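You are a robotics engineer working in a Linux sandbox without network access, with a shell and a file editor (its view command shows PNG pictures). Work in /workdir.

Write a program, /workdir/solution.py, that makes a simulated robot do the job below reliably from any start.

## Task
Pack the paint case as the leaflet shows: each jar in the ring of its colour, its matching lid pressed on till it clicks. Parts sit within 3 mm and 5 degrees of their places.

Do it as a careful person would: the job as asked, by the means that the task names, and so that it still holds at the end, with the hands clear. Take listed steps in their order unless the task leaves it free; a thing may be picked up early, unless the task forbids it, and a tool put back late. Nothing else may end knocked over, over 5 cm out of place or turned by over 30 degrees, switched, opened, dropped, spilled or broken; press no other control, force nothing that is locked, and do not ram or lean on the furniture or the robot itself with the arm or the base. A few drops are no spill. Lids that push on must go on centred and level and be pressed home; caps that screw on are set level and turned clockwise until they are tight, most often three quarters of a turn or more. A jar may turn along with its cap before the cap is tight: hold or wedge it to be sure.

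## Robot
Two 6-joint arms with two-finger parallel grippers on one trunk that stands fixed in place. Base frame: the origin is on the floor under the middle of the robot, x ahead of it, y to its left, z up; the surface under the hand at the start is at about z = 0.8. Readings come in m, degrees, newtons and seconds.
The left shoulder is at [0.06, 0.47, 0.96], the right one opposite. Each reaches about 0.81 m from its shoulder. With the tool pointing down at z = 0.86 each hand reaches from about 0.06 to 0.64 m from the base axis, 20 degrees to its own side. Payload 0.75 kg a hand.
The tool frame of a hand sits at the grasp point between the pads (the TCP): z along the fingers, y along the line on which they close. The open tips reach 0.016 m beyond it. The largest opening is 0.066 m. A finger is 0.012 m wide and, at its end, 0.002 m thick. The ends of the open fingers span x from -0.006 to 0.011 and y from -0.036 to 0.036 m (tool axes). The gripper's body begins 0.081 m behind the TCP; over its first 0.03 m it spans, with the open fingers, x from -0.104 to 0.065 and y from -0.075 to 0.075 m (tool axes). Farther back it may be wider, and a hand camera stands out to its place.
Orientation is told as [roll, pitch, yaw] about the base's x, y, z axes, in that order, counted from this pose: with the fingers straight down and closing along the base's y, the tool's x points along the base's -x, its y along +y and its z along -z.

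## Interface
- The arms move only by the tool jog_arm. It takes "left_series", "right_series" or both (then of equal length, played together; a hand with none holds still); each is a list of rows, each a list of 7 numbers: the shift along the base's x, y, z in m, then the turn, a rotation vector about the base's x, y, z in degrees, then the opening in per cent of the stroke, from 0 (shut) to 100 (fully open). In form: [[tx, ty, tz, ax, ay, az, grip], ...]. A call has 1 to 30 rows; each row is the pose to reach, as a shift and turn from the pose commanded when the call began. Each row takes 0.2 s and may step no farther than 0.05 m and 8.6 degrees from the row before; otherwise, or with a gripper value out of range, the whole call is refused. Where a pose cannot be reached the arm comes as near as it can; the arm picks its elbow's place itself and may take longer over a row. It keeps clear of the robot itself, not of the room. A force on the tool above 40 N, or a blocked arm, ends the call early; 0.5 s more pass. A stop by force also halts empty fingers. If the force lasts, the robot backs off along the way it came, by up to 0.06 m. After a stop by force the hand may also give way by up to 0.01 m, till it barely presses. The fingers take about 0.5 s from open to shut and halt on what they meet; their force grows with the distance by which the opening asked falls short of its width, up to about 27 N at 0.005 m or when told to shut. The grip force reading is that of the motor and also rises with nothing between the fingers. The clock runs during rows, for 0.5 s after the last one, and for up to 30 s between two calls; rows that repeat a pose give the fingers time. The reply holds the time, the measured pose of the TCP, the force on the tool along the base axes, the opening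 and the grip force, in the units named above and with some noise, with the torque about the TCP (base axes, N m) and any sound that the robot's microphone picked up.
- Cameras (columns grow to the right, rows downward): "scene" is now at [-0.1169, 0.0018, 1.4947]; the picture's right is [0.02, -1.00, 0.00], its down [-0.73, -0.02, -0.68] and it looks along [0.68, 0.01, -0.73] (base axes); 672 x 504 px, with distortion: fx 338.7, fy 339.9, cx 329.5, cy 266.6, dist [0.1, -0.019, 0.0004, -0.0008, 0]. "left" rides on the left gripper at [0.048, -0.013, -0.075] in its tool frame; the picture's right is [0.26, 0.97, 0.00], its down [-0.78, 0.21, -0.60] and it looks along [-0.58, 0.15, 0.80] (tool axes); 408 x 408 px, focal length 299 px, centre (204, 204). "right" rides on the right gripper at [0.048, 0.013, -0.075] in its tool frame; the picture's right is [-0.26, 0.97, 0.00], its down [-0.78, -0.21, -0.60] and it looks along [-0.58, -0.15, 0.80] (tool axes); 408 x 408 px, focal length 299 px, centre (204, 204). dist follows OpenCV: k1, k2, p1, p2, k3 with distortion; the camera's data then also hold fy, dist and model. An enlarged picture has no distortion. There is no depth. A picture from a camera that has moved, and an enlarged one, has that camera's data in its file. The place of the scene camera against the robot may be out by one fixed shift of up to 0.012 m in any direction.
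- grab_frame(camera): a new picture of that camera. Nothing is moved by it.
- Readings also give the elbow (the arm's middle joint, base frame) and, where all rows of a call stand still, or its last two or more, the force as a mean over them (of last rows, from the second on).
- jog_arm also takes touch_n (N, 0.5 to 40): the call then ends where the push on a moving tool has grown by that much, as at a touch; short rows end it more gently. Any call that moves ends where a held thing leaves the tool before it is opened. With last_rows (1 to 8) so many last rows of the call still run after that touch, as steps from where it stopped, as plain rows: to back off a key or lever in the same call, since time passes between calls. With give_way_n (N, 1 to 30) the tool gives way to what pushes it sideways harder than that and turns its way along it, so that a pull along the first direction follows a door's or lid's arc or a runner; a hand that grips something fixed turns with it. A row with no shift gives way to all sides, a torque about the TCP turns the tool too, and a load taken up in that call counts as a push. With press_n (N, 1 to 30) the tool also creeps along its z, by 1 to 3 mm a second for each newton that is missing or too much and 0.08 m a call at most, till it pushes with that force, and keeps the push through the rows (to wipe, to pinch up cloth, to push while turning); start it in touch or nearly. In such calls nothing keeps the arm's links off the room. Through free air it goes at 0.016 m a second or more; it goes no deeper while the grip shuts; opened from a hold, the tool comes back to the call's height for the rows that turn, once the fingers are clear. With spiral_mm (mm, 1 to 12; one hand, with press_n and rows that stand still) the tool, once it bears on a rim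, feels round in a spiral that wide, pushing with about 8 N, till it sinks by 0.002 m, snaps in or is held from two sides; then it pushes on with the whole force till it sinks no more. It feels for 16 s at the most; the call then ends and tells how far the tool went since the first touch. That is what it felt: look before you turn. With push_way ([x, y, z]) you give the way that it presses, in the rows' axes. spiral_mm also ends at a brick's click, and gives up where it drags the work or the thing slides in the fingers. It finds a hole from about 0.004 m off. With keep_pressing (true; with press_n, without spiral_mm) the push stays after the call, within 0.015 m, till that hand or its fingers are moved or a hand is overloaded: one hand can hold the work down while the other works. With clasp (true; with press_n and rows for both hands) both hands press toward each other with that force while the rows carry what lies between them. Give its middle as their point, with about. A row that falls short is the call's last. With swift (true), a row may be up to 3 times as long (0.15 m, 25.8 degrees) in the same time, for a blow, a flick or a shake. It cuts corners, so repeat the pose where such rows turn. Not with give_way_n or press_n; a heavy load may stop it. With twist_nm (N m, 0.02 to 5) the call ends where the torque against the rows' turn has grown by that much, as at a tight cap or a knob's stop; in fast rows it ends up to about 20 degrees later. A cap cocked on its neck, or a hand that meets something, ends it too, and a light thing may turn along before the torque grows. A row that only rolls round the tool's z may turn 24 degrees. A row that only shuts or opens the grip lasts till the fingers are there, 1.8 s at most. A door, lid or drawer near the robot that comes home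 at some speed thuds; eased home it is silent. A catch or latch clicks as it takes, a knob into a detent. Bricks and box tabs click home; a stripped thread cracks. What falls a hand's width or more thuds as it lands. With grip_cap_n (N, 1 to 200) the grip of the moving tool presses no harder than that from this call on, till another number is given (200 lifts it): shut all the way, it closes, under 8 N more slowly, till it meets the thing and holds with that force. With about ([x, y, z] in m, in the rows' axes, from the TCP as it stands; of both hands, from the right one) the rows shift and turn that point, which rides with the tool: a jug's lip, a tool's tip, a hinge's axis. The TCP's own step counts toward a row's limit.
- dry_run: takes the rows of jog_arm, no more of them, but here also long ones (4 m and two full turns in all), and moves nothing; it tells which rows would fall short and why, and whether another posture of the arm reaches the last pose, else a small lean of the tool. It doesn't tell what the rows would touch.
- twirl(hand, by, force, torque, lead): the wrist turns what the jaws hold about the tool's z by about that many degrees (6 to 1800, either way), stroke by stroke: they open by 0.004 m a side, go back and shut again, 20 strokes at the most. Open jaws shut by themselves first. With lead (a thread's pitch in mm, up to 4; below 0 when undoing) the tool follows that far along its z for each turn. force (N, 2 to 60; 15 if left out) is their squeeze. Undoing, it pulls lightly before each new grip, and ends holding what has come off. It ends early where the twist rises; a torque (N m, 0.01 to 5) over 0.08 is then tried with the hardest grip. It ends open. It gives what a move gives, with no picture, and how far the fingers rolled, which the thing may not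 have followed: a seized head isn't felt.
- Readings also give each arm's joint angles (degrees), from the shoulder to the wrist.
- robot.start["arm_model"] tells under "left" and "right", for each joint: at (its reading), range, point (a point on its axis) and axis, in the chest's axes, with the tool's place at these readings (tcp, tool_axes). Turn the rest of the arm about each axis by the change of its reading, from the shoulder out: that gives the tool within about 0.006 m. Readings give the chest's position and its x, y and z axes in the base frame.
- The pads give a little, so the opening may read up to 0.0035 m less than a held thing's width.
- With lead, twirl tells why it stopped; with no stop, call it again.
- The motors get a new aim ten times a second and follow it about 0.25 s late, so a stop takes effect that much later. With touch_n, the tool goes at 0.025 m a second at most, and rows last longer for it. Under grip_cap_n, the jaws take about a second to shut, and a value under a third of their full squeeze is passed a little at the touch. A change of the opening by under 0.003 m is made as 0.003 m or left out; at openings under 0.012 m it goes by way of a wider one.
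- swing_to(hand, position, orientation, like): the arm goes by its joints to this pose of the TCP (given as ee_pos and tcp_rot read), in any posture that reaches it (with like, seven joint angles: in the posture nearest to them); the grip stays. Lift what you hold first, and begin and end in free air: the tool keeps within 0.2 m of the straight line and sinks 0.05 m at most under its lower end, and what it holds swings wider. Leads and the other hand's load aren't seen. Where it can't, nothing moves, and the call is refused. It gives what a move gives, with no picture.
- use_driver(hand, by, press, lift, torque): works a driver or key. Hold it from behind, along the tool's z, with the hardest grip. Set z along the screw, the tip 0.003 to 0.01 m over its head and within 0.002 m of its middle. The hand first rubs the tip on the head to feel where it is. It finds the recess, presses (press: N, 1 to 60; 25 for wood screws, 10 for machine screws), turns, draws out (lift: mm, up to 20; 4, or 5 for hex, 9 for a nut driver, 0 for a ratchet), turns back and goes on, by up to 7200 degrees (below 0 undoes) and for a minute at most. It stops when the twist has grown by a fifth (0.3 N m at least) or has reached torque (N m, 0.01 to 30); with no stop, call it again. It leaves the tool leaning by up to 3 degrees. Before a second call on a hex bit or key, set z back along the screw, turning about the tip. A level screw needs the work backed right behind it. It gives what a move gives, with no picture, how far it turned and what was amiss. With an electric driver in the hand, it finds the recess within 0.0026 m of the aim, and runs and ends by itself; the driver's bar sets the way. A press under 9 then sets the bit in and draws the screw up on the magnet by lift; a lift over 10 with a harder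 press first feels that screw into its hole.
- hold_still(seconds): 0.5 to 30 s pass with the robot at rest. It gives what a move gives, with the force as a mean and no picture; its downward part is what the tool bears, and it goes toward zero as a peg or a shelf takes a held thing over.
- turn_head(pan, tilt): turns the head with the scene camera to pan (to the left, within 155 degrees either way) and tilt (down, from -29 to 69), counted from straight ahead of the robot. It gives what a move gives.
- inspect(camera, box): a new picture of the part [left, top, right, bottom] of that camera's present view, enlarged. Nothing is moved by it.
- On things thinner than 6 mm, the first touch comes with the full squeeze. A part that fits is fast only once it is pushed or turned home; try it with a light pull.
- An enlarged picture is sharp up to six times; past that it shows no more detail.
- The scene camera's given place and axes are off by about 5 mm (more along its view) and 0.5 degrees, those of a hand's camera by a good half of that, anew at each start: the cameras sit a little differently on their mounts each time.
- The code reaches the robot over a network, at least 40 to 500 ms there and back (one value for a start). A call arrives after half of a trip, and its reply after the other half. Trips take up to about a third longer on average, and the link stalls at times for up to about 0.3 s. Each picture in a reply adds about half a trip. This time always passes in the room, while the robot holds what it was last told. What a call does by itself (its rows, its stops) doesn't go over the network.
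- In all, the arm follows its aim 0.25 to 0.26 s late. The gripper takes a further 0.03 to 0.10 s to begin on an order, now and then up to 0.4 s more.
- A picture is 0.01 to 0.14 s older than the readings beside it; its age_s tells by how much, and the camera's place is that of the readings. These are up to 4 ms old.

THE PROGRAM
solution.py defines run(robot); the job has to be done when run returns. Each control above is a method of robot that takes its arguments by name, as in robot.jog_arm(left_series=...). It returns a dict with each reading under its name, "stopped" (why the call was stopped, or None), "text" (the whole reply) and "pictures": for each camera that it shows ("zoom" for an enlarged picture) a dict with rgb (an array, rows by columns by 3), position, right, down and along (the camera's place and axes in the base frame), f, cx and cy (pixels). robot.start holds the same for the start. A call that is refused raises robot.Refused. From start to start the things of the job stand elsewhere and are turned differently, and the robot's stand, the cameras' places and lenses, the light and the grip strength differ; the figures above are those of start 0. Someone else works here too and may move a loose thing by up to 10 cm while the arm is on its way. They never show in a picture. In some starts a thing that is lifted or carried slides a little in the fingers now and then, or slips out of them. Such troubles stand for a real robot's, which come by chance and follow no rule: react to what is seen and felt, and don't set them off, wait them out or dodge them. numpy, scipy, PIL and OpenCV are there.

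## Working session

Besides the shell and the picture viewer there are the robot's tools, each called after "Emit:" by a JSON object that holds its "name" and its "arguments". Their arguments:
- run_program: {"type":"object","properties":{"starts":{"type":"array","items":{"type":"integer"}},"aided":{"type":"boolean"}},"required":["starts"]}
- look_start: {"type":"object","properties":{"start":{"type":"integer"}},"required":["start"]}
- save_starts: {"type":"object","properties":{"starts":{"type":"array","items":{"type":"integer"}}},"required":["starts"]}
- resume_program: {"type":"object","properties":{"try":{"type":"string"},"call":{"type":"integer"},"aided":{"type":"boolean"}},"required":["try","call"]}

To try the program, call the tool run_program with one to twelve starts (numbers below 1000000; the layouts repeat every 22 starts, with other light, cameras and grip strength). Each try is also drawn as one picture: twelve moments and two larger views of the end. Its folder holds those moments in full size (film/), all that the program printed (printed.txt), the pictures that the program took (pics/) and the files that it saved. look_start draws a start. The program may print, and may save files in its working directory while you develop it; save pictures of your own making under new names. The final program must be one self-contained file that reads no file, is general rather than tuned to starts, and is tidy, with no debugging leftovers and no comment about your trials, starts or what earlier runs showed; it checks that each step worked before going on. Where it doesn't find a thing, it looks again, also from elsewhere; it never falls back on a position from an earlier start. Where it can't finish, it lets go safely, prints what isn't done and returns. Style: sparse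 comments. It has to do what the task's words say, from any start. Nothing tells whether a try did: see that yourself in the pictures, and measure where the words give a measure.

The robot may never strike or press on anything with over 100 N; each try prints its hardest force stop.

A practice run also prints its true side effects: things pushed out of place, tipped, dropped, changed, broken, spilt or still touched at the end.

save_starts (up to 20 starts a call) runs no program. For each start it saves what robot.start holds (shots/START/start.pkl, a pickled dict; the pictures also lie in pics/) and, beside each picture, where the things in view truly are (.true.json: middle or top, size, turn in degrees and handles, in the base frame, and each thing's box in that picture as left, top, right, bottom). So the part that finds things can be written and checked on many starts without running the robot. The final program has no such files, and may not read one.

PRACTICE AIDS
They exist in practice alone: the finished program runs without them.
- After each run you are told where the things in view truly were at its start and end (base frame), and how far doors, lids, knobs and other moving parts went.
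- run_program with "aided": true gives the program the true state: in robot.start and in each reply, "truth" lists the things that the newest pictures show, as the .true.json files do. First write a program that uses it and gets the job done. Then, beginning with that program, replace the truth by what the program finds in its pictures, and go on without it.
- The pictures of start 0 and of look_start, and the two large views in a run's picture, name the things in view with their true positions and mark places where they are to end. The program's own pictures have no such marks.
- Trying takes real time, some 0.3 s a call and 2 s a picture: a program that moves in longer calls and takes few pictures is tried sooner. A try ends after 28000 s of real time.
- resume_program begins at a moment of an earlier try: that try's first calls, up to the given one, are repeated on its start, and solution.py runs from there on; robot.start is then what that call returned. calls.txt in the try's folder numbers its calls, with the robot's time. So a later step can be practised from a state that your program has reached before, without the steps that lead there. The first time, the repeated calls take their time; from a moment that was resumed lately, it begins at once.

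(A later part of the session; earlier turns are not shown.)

View /tmp/a.png

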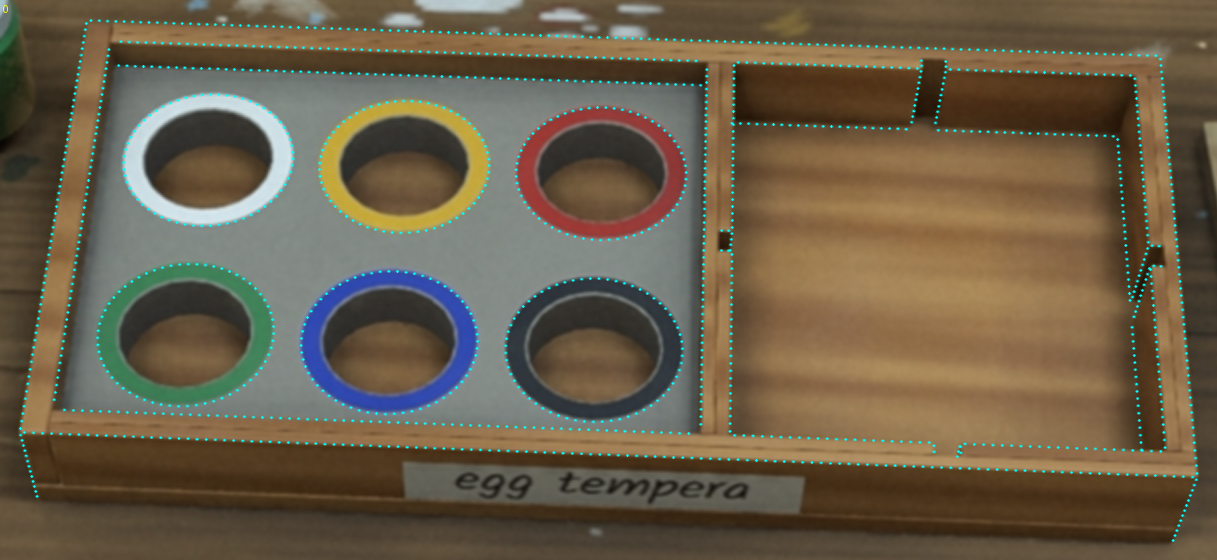

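View /tmp/b.png

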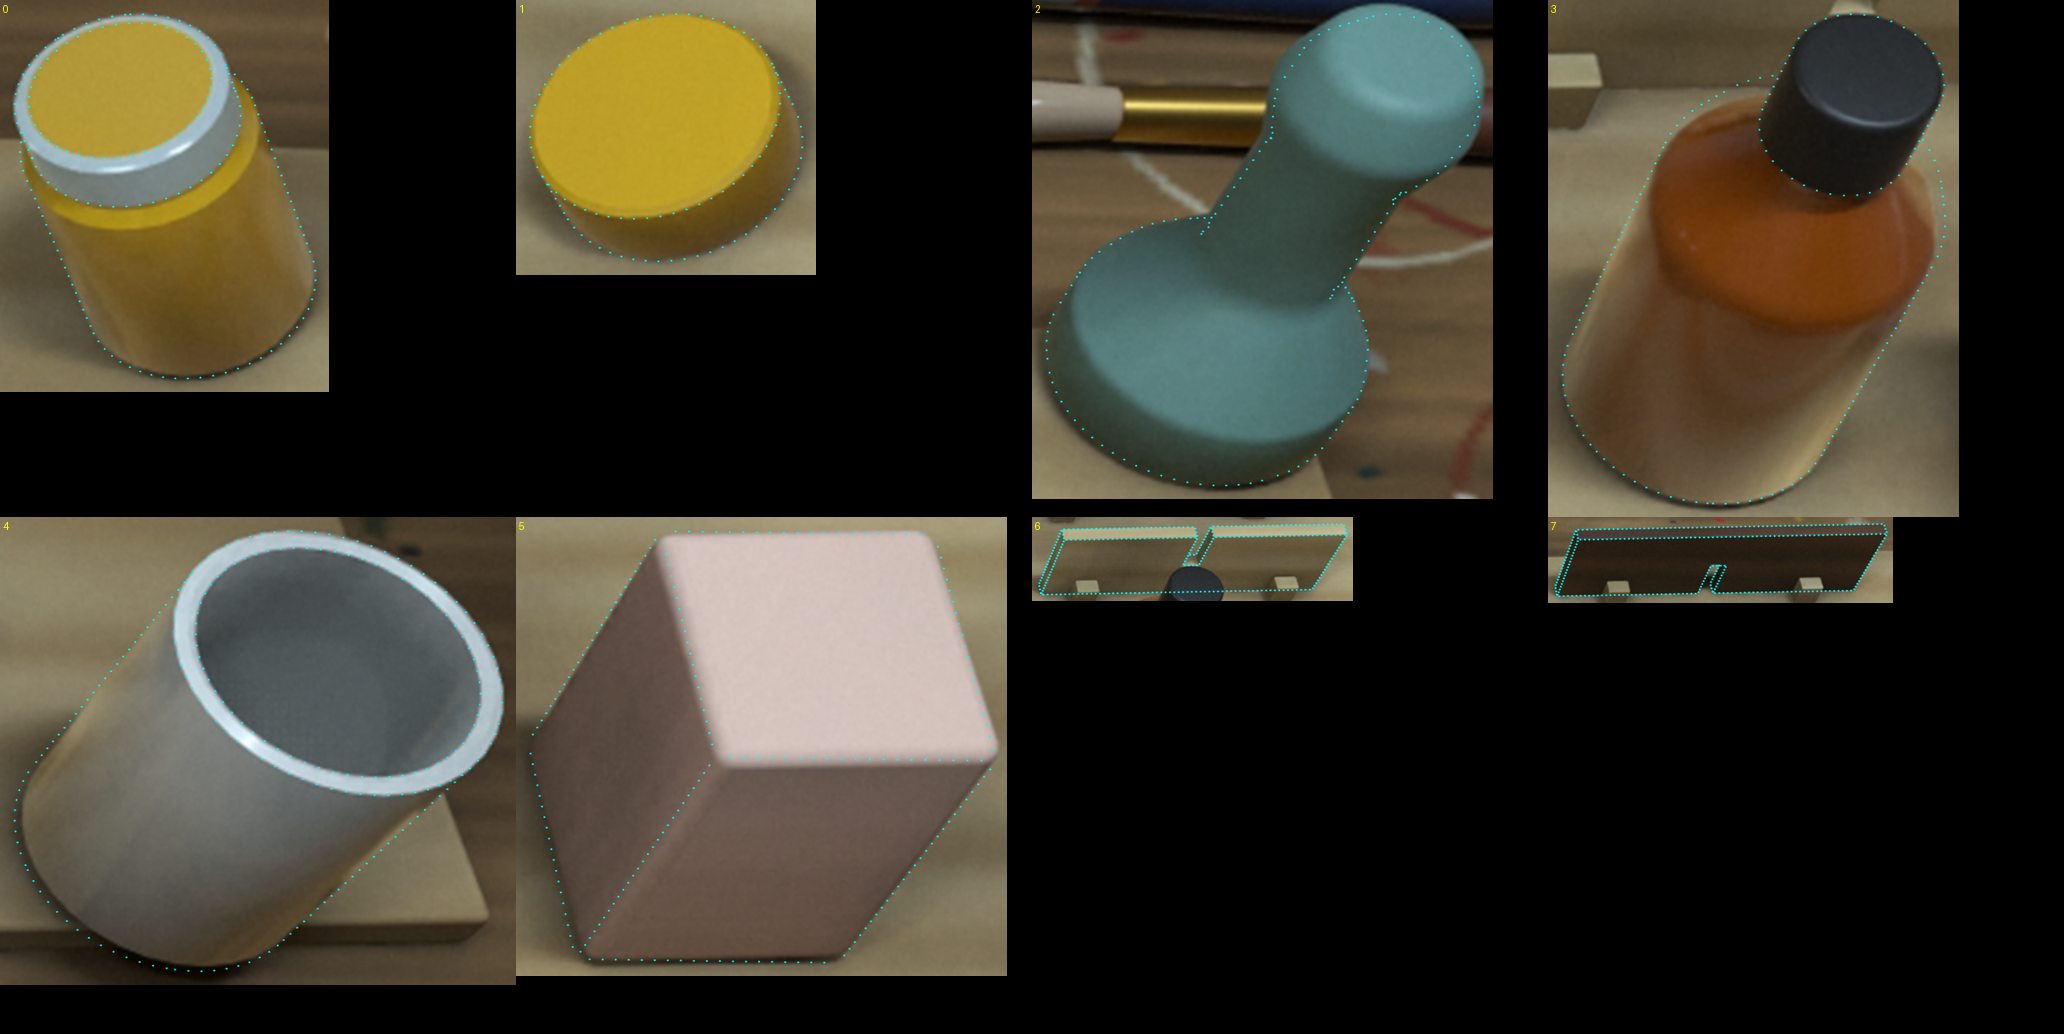

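```bash
cd /workdir && ls -la . src dev runs && cat build.sh && wc -l src/*
```

```text
.:
total 40
drwxr-xr-x  8 agent agent 4096 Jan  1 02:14 .
drwxr-xr-x 22 root  root  4096 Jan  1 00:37 ..
-rwxr-xr-x  1 agent agent   57 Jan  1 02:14 build.sh
drwxr-xr-x  2 agent agent 4096 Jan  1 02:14 dev
drwxr-xr-x  2 agent agent 4096 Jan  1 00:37 pics
drwxr-xr-x 20 agent agent 4096 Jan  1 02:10 runs
drwxr-xr-x 42 agent agent 4096 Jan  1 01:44 shots
-rw-r--r--  1 agent agent 3548 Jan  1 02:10 solution.py
drwxr-xr-x  2 agent agent 4096 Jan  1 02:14 src
drwxr-xr-x  3 agent agent 4096 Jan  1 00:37 start0

dev:
total 88
drwxr-xr-x 2 agent agent  4096 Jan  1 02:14 .
drwxr-xr-x 8 agent agent  4096 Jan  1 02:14 ..
-rw-r--r-- 1 agent agent  1722 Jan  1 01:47 base0.py
-rw-r--r-- 1 agent agent   848 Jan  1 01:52 kin0.py
-rw-r--r-- 1 agent agent 25461 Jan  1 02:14 lib.py
-rw-r--r-- 1 agent agent  2775 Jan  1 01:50 meas1.py
-rw-r--r-- 1 agent agent  3552 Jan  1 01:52 meas2.py
-rw-r--r-- 1 agent agent  1306 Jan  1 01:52 meas3.py
-rw-r--r-- 1 agent agent   954 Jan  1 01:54 meas4.py
-rw-r--r-- 1 agent agent  1078 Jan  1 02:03 meas5.py
-rw-r--r-- 1 agent agent   707 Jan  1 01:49 mont.py
-rw-r--r-- 1 agent agent  1012 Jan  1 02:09 mos0.py
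-rw-r--r-- 1 agent agent   343 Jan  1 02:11 sh.py
-rw-r--r-- 1 agent agent  1152 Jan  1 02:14 t1.py
-rw-r--r-- 1 agent agent  1165 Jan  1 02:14 util.py

runs:
total 80
drwxr-xr-x 20 agent agent 4096 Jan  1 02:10 .
drwxr-xr-x  8 agent agent 4096 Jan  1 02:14 ..
drwxr-xr-x  3 agent agent 4096 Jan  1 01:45 003_start3
drwxr-xr-x  4 agent agent 4096 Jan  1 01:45 004_start0
drwxr-xr-x  4 agent agent 4096 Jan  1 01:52 005_start8
drwxr-xr-x  4 agent agent 4096 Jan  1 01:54 006_start8
drwxr-xr-x  4 agent agent 4096 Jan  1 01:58 007_start8
drwxr-xr-x  4 agent agent 4096 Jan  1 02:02 008_start8
drwxr-xr-x  4 agent agent 4096 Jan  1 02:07 009_start110
drwxr-xr-x  4 agent agent 4096 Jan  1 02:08 009_start111
drwxr-xr-x  4 agent agent 4096 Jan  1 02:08 009_start112
drwxr-xr-x  4 agent agent 4096 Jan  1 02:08 009_start113
drwxr-xr-x  4 agent agent 4096 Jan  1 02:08 009_start114
drwxr-xr-x  4 agent agent 4096 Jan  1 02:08 009_start115
drwxr-xr-x  4 agent agent 4096 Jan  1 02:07 009_start116
drwxr-xr-x  4 agent agent 4096 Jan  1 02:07 009_start117
drwxr-xr-x  4 agent agent 4096 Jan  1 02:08 009_start118
drwxr-xr-x  4 agent agent 4096 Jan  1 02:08 009_start119
drwxr-xr-x  4 agent agent 4096 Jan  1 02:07 009_start120
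drwxr-xr-x  4 agent agent 4096 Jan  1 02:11 010_start118

src:
total 44
drwxr-xr-x 2 agent agent 4096 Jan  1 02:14 .
drwxr-xr-x 8 agent agent 4096 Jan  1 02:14 ..
-rw-r--r-- 1 agent agent 2298 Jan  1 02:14 a_geom.py
-rw-r--r-- 1 agent agent 8766 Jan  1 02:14 b_shapes.py
-rw-r--r-- 1 agent agent 5072 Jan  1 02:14 c_models.py
-rw-r--r-- 1 agent agent 9325 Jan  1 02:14 d_vision.py
#!/bin/bash
cd /workdir; cat src/[a-z]_*.py > dev/lib.py
  113 src/a_geom.py
  161 src/b_shapes.py
   86 src/c_models.py
  183 src/d_vision.py
  543 total
```

```bash
cd /workdir && cat src/a_geom.py src/b_shapes.py src/c_models.py
```

```text
"""Packs the paint case: two dividers, four tools, six jars and their lids."""
import itertools

import cv2
import numpy as np
from scipy.spatial import ConvexHull

MM = 1e-3
DEG = np.pi / 180
TABLE = 0.8
BOARD = 8 * MM
UP = np.array([0.0, 0.0, 1.0])


class Trouble(Exception):
    """A step did not work; the hands are in a state from which it can be tried again."""


# ---------------------------------------------------------------- poses

def unit(v):
    return v / (np.linalg.norm(v, axis=-1, keepdims=True) + 1e-12)


def rot(v):
    return cv2.Rodrigues(np.asarray(v, float))[0]


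def rotvec(R):
    v = np.array([R[2, 1] - R[1, 2], R[0, 2] - R[2, 0], R[1, 0] - R[0, 1]]) / 2
    sine, cosine = np.linalg.norm(v), (np.trace(R) - 1) / 2
    if sine < 1e-6:
        return v if cosine > 0 else cv2.Rodrigues(np.ascontiguousarray(R))[0].ravel()
    return v * np.arctan2(sine, cosine) / sine


def rx(a):
    return rot([a, 0, 0])


def ry(a):
    return rot([0, a, 0])


def rz(a):
    return rot([0, 0, a])


def pose(R=None, p=(0, 0, 0)):
    T = np.eye(4)
    if R is not None:
        T[:3, :3] = R
    T[:3, 3] = p
    return T


def inv(T):
    return pose(T[:3, :3].T, -T[:3, :3].T @ T[:3, 3])


def carry(T, X):
    return X @ T[:3, :3].T + T[:3, 3]


def twist(d):
    return pose(rot(d[3:]), d[:3])


def untwist(T):
    return np.r_[T[:3, 3], rotvec(T[:3, :3])]


def shifted(T, d):
    return pose(T[:3, :3], T[:3, 3] + d)


def raised(T, dz):
    return shifted(T, UP * dz)


def between(A, B, s):
    turn = rotvec(B[:3, :3] @ A[:3, :3].T)
    return pose(rot(turn * s) @ A[:3, :3], A[:3, 3] + (B[:3, 3] - A[:3, 3]) * s)


def gap(A, B):
    return np.linalg.norm(A[:3, 3] - B[:3, 3]), np.linalg.norm(rotvec(A[:3, :3].T @ B[:3, :3]))


def aligning(a, b):
    """The smallest rotation that takes direction a to direction b."""
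    axis = np.cross(a, b)
    return rot(unit(axis) * np.arctan2(np.linalg.norm(axis), a @ b))


def tilt(T):
    return np.arccos(np.clip(T[2, 2], -1, 1))


def heading(v):
    return np.arctan2(v[1], v[0])


def wrap(a):
    return (a + np.pi) % (2 * np.pi) - np.pi


def spread(shift, turn):
    return np.diag(np.r_[np.broadcast_to(shift, 3), np.broadcast_to(turn, 3)] ** 2)


def ramp(x, lo, hi):
    return np.clip((x - lo) / (hi - lo), 0, 1)


# ---------------------------------------------------------------- colours and shapes

# hue (middle and half width, degrees), saturation and value ranges
PAINTS = {
    'red': (2, 11, .45, 1.2, .14, 1.2), 'yellow': (43, 9, .68, 1.2, .22, 1.2),
    'green': (132, 28, .32, 1.2, .10, 1.2), 'blue': (229, 18, .36, 1.2, .12, 1.2),
    'white': (0, 200, -1, .20, .45, 1.2), 'black': (0, 200, -1, .42, -1, .33),
    'neck': (0, 200, -1, .22, .26, 1.2), 'grey': (0, 200, -1, .24, .16, .80),
    'teal': (168, 22, .16, .62, .12, 1.2), 'pink': (12, 13, .12, .48, .25, 1.2),
    'amber': (21, 7, .70, 1.2, .15, 1.2), 'walnut': (15, 12, .22, .70, .07, .42),
    'birch': (39, 7, .30, .64, .22, 1.2), 'beech': (28, 7, .46, .88, .13, 1.2),
    'china': (0, 200, -1, .30, .22, 1.2), 'pine': (160, 40, .15, .70, .04, .30),
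    'any': (0, 200, -1, 2, -1, 2),
}
PAINT = {name: i for i, name in enumerate(PAINTS)}
PAINT_TABLE = np.array(list(PAINTS.values()), np.float32)
OUTSIDE = -1


def likeness(hsv, paint):
    """How well colours fit a paint, from 0 to 1."""
    hue, width, s0, s1, v0, v1 = np.moveaxis(PAINT_TABLE[paint], -1, 0)
    h, s, v = np.moveaxis(hsv, -1, 0)
    off = np.abs((h - hue + 180) % 360 - 180)
    return (ramp(off, width + 5, width - 1) * ramp(s, s0 - .10, s0 + .02) * ramp(s, s1 + .10, s1 - .02)
            * ramp(v, v0 - .08, v0 + .02) * ramp(v, v1 + .10, v1 - .02))


class Shape:
    """A rigid shape, held as samples of its edges and its skin and as solids that hide things."""

    def __init__(self, pitch=2 * MM):
        self.pitch = pitch
        self.creases, self.patches, self.cones, self.blocks, self.hulls, self.turned = [], [], [], [], [], []

    def add_edge(self, P, along, n1, n2, d1, d2, paint1, paint2, weight):
        cols = [np.broadcast_to(v, P.shape) for v in (P, along, n1, n2, d1, d2)]
        self.creases.append(np.hstack(cols + [np.tile([PAINT[paint1], PAINT[paint2], weight], (len(P), 1))]))

    def add_skin(self, P, normal, paint, weight=1):
        self.patches.append(np.hstack([P, np.broadcast_to(normal, P.shape),
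                                       np.tile([PAINT[paint], weight], (len(P), 1))]))

    def steps(self, length, pitch=None):
        n = max(1, int(round(length / (pitch or self.pitch))))
        return ((np.arange(n) + .5) / n)[:, None]

    def line(self, a, b, n1, n2, paint1, paint2=None, weight=1, convex=True):
        a, b, n1, n2 = (np.array(v, float) for v in (a, b, n1, n2))
        a, b, side = a * MM, b * MM, -1 if convex else 1
        self.add_edge(a + (b - a) * self.steps(np.linalg.norm(b - a)), unit(b - a), n1, n2,
                      side * unit(n2 - n1 * (n1 @ n2)), side * unit(n1 - n2 * (n1 @ n2)),
                      paint1, paint2 or paint1, weight)
        return self

    def block(self, lo, hi, paint=None, edges=False, bevel=0.0):
        lo, hi, E = np.array(lo, float), np.array(hi, float), np.eye(3)
        self.blocks.append((lo * MM + bevel * MM, hi * MM - bevel * MM))
        for i, side in itertools.product(range(3), (0, 1)) if paint else ():
            j, k = (i + 1) % 3, (i + 2) % 3
            n, base = E[i] * (2 * side - 1), lo + E[i] * (hi - lo) * side
            U, V = np.meshgrid(*(self.steps((hi - lo)[m] * MM, 2.5 * self.pitch) for m in (j, k)))
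            self.add_skin((base + (np.outer(U, E[j]) + np.outer(V, E[k])) * (hi - lo)) * MM, n, paint)
            for other in (0, 1) if edges else ():
                n2 = E[j] * (2 * other - 1)
                a = base + E[j] * (hi - lo) * other - (n + n2) * bevel
                self.line(a + E[k] * 3 * bevel, a + E[k] * (hi - lo - 3 * bevel), n, n2, paint)
        return self

    def lathe(self, profile, at=(0, 0), solid=True):
        """Profile rows: radius, height, paint and weight of the face that follows, weight of the crease."""
        at = np.r_[at, 0] * MM
        pts = np.array([row[:2] for row in profile], float) * MM
        ways = unit(np.diff(pts, axis=0))
        for i, (r, z) in enumerate(pts[:-1]):
            paint, trust, crease = profile[i][2:]
            if r > 0 and i > 0:
                a = 2 * np.pi * self.steps(2 * np.pi * r)
                out = np.hstack([np.cos(a), np.sin(a), 0 * a])
                (r1, z1), (r2, z2) = ways[i - 1], ways[i]
                self.add_edge(at + out * r + UP * z, np.cross(UP, out), out * z1 - UP * r1, out * z2 - UP * r2,
                              -out * r1 - UP * z1, out * r2 + UP * z2, profile[i - 1][2], paint, crease)
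            length = np.linalg.norm(pts[i + 1] - pts[i])
            rings = pts[i] + (pts[i + 1] - pts[i]) * self.steps(length, 2 * self.pitch)
            for radius, height in rings if paint != 'any' else ():
                a = 2 * np.pi * self.steps(2 * np.pi * radius, 2 * self.pitch)
                out = np.hstack([np.cos(a), np.sin(a), 0 * a])
                self.add_skin(at + out * radius + UP * height, out * ways[i, 1] - UP * ways[i, 0], paint,
                              trust * length / len(rings) / (2 * self.pitch))
            if ways[i, 1] > .15 and solid:
                for radius, height in pts[i] + (pts[i + 1] - pts[i]) * self.steps(length):
                    self.cones.append([radius, height, ways[i, 1], -ways[i, 0], PAINT[paint], trust])
        if solid:
            rising = np.r_[True, np.diff(np.maximum.accumulate(pts[:, 1])) > 0]
            rising = rising | np.r_[rising[1:], False]
            self.turned = pts[rising][1:] + np.outer(np.arange(rising.sum() - 1), [0, 1e-7])
        return self

    def hull(self, corners):
        self.hulls.append(ConvexHull(np.array(corners) * MM).equations)
        return self

    def done(self):
        self.creases = np.vstack(self.creases)
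        self.patches = np.vstack(self.patches) if self.patches else np.zeros((0, 8))
        self.cones = np.array(self.cones).reshape(-1, 6)
        self.cloud = np.vstack([self.creases[:, :3], self.patches[:, :3]])
        self.lo, self.hi = self.cloud.min(0), self.cloud.max(0)
        self.middle, self.radius = (self.lo + self.hi) / 2, np.linalg.norm(self.hi - self.lo) / 2
        self.round = len(self.turned) > 0
        return self

    def edges(self, eye):
        """Rows of point, tangent, way inward, paint inside, paint outside, weight, step of the normal."""
        P, along, n1, n2, d1, d2 = np.split(self.creases[:, :18], 6, axis=1)
        p1, p2, weight = self.creases[:, 18:].T
        sight = unit(eye - P)
        c1, c2 = (n1 * sight).sum(1), (n2 * sight).sum(1)
        both = (c1 > 0) & (c2 > 0)
        first = np.where(both, c1 > c2, c1 > 0)[:, None]
        rows = np.column_stack([
            P, along, np.where(first, d1, d2), np.where(first[:, 0], p1, p2),
            np.where(both, np.where(first[:, 0], p2, p1), OUTSIDE), np.where(both, weight, 1),
            np.where(first, n1 - n2, n2 - n1) * both[:, None]])
        rows = rows[((c1 > 0) | (c2 > 0)) & (rows[:, 11] > 0)]
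        r, z, nr, nz, paint, trust = self.cones.T
        cosine = (r - nz * (eye[2] - z) / nr) / (np.hypot(eye[0], eye[1]) + 1e-9)
        for side in (1, -1):
            a = heading(eye) + side * np.arccos(np.clip(cosine, -1, 1))
            out = np.c_[np.cos(a), np.sin(a), 0 * a]
            rim = np.column_stack([out * r[:, None] + np.outer(z, UP), np.outer(nr, UP) - out * nz[:, None],
                                   -out * nr[:, None] - np.outer(nz, UP), paint, 0 * a + OUTSIDE, trust, 0 * out])
            rows = np.vstack([rows, rim[abs(cosine) < .98]])
        return rows

    def hides(self, X, eye, slack):
        """Whether the lines from the points X to the eye pass through the shape, grown by -slack."""
        ray = eye - X
        ray = np.where(abs(ray) < 1e-9, 1e-9, ray)

        def span(lo, hi):
            a, b = (lo + slack - X) / ray, (hi - slack - X) / ray
            return np.maximum(np.minimum(a, b).max(1), 0), np.minimum(np.maximum(a, b).min(1), 1)

        hidden = np.zeros(len(X), bool)
        for lo, hi in self.blocks:
            hidden |= np.less(*span(lo, hi))
        for planes in self.hulls:
            rate = ray @ planes[:, :3].T
            t = -(X @ planes[:, :3].T + planes[:, 3] + slack) / np.where(abs(rate) < 1e-12, 1e-12, rate)
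            hidden |= np.where(rate < 0, t, 0).max(1).clip(0) < np.where(rate >= 0, t, 1).min(1)
        if self.round:
            t0, t1 = span(self.lo, self.hi)
            near = np.flatnonzero(t0 < t1)
            t = t0[near, None] + (t1 - t0)[near, None] * np.linspace(0, 1, 24) ** 1.5
            Y = X[near, None] + ray[near, None] * t[..., None]
            limit = np.interp(Y[..., 2], self.turned[:, 1], self.turned[:, 0])
            hidden[near] |= (np.hypot(Y[..., 0], Y[..., 1]) < limit - slack).any(1)
        return hidden


# The case's frame: x along it toward the compartments, y away from its label; in mm.
RIM, FLOOR, INSERT, GROOVE = 35, 8, 24.5, 3.6
RINGS = {'white': (-120, 32), 'yellow': (-62, 32), 'red': (-4, 32),
         'green': (-120, -32), 'blue': (-62, -32), 'black': (-4, -32)}
BAYS = {'muller': (62, 35), 'bottle': (124, 35), 'cup': (62, -35), 'soap': (124, -35)}
CROSSING = 93


def case_shape():
    s = Shape(2.5 * MM)
    X, Y, Z = np.eye(3)
    for colour, at in RINGS.items():
        s.lathe([(27, INSERT, 'grey', 1, 0), (25, INSERT, colour, 1, 1), (19.2, INSERT, 'any', 0, 0),
                 (18.6, INSERT)], at, solid=False)
    s.block((-160, -75, 0), (160, 75, FLOOR)).block((-152, -67, 0), (26, 67, INSERT))
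    s.block((-160, -75, 0), (-152, 75, RIM)).block((26, -67, 0), (30, 67, RIM)).block((156, -75, 0), (160, 75, RIM))
    for v in (-1, 1):
        s.block((-160, min(71 * v, 75 * v), 0), (160, max(71 * v, 75 * v), RIM))
        s.line((-160, 75 * v, RIM), (160, 75 * v, RIM), Z, Y * v, 'beech')
        s.line((160 * v, -75, RIM), (160 * v, 75, RIM), Z, X * v, 'beech')
        s.line((-152, 67 * v, INSERT), (26, 67 * v, INSERT), Z, -Y * v, 'grey', 'beech', .5, convex=False)
        s.line((-150, 67 * v, RIM), (24, 67 * v, RIM), Z, -Y * v, 'beech')
        s.line((-63 + 89 * v, -65, RIM), (-63 + 89 * v, 65, RIM), Z, -X * v, 'beech')
        for w in (-1, 1):
            s.line((160 * w, 75 * v, 2), (160 * w, 75 * v, RIM), X * w, Y * v, 'beech', weight=.3)
            u0, u1, far = CROSSING + GROOVE * w, CROSSING + 59 * w, 160 if w > 0 else -160
            s.block((min(u0, far), min(67 * v, 71 * v), 0), (max(u0, far), max(67 * v, 71 * v), RIM))
            s.line((u0, 67 * v, RIM), (u1, 67 * v, RIM), Z, -Y * v, 'beech')
            s.line((u0, 67 * v, FLOOR), (u1, 67 * v, FLOOR), Z, -Y * v, 'beech', weight=.5, convex=False)
            s.line((u0, 67 * v, RIM), (u0, 71 * v, RIM), Z, -X * w, 'beech')
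            s.line((u0, 67 * v, FLOOR + 2), (u0, 67 * v, RIM), -Y * v, -X * w, 'beech', weight=.5)
            v0, v1, u2 = GROOVE * v, 67 * v, CROSSING + 63 * w
            s.block((min(u1, u2), min(v0, v1), 0), (max(u1, u2), max(v0, v1), RIM))
            s.line((u1, v0, RIM), (u1, v1, RIM), Z, -X * w, 'beech')
            s.line((u1, v0, FLOOR), (u1, v1, FLOOR), Z, -X * w, 'beech', weight=.5, convex=False)
            s.line((u1, v0, RIM), (u2, v0, RIM), Z, -Y * v, 'beech')
            s.line((u1, v0, FLOOR + 2), (u1, v0, RIM), -X * w, -Y * v, 'beech', weight=.5)
    return s.done()


def divider_shape(length, paint, notch_up):
    s = Shape()
    X, Y, Z = np.eye(3)
    h, notch, face = length / 2, 3.6, 1 if notch_up else -1
    mouth, back = 20 + 20 * face, 20 - 20 * face
    s.block((-notch, -3, min(20, back)), (notch, 3, max(20, back)), paint)
    for u in (-1, 1):
        s.block((min(u * notch, u * h), -3, 0), (max(u * notch, u * h), 3, 40), paint)
        s.line((-h, 3 * u, back), (h, 3 * u, back), -Z * face, Y * u, paint)
        s.line((-notch, 3 * u, 20), (notch, 3 * u, 20), Z * face, Y * u, paint)
        s.line((u * h, -3, back), (u * h, 3, back), -Z * face, X * u, paint)
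        s.line((u * h, -3, mouth), (u * h, 3, mouth), Z * face, X * u, paint)
        s.line((u * notch, -3, mouth), (u * notch, 3, mouth), Z * face, -X * u, paint)
        for v in (-1, 1):
            s.line((u * notch, 3 * v, mouth), (u * h, 3 * v, mouth), Z * face, Y * v, paint)
            s.line((u * h, 3 * v, 0), (u * h, 3 * v, 40), X * u, Y * v, paint, weight=.4)
            s.line((u * notch, 3 * v, 20), (u * notch, 3 * v, mouth), -X * u, Y * v, paint, weight=.4)
    return s.done()


def jar_shape(c):
    return Shape().lathe([(0, 0, c, 1, 0), (17, 0, c, .3, 0), (18, 1, c, .5, 0), (18, 36, c, 1, 0),
                          (16, 38, 'neck', 1, 1), (16, 45.5, 'neck', 1, 0), (15.5, 46, 'neck', 1, 0),
                          (13.7, 46, c, 1, .3 if c == 'white' else 1), (0, 46)]).done()


def lid_shape(c):
    return Shape().lathe([(0, 0, c, 1, 0), (19, 0, c, .6, .5), (19, 12, c, 1, .4), (18, 13, c, 1, 0),
                          (0, 13)]).done()


def tool_shapes():
    return {
        'muller': Shape().lathe([(r, z, 'teal', 1, 0) for r, z in (
            (0, 0), (21.5, 0), (22.5, 2), (22.5, 10), (21, 14), (10.5, 26), (10, 50), (13, 58), (13, 65),
            (9, 71), (0, 72))]).done(),
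        'bottle': Shape().lathe([(0, 0, 'amber', .5, 0), (20.5, 0, 'amber', .3, 0), (21.5, 1.5, 'amber', .4, 0),
                                 (21.5, 54, 'amber', 1, 0), (19, 60, 'amber', 1, 0), (9, 68, 'amber', 1, 0),
                                 (9, 70, 'black', 1, 0), (11, 70, 'black', 1, 1), (11, 85, 'black', 1, 0),
                                 (10, 86, 'black', 1, 0), (0, 86)]).done(),
        'cup': Shape().lathe([(0, 0, 'china', 1, 0), (21, 0, 'china', .6, 0), (22, 1.5, 'china', .7, 0),
                              (23, 56, 'white', 1, 1), (20, 56, 'any', 1, 1), (19.9, 50)]).done(),
        'soap': Shape().block((-21, -21, 0), (21, 21, 58), 'pink', edges=True, bevel=.6).done(),
    }
```

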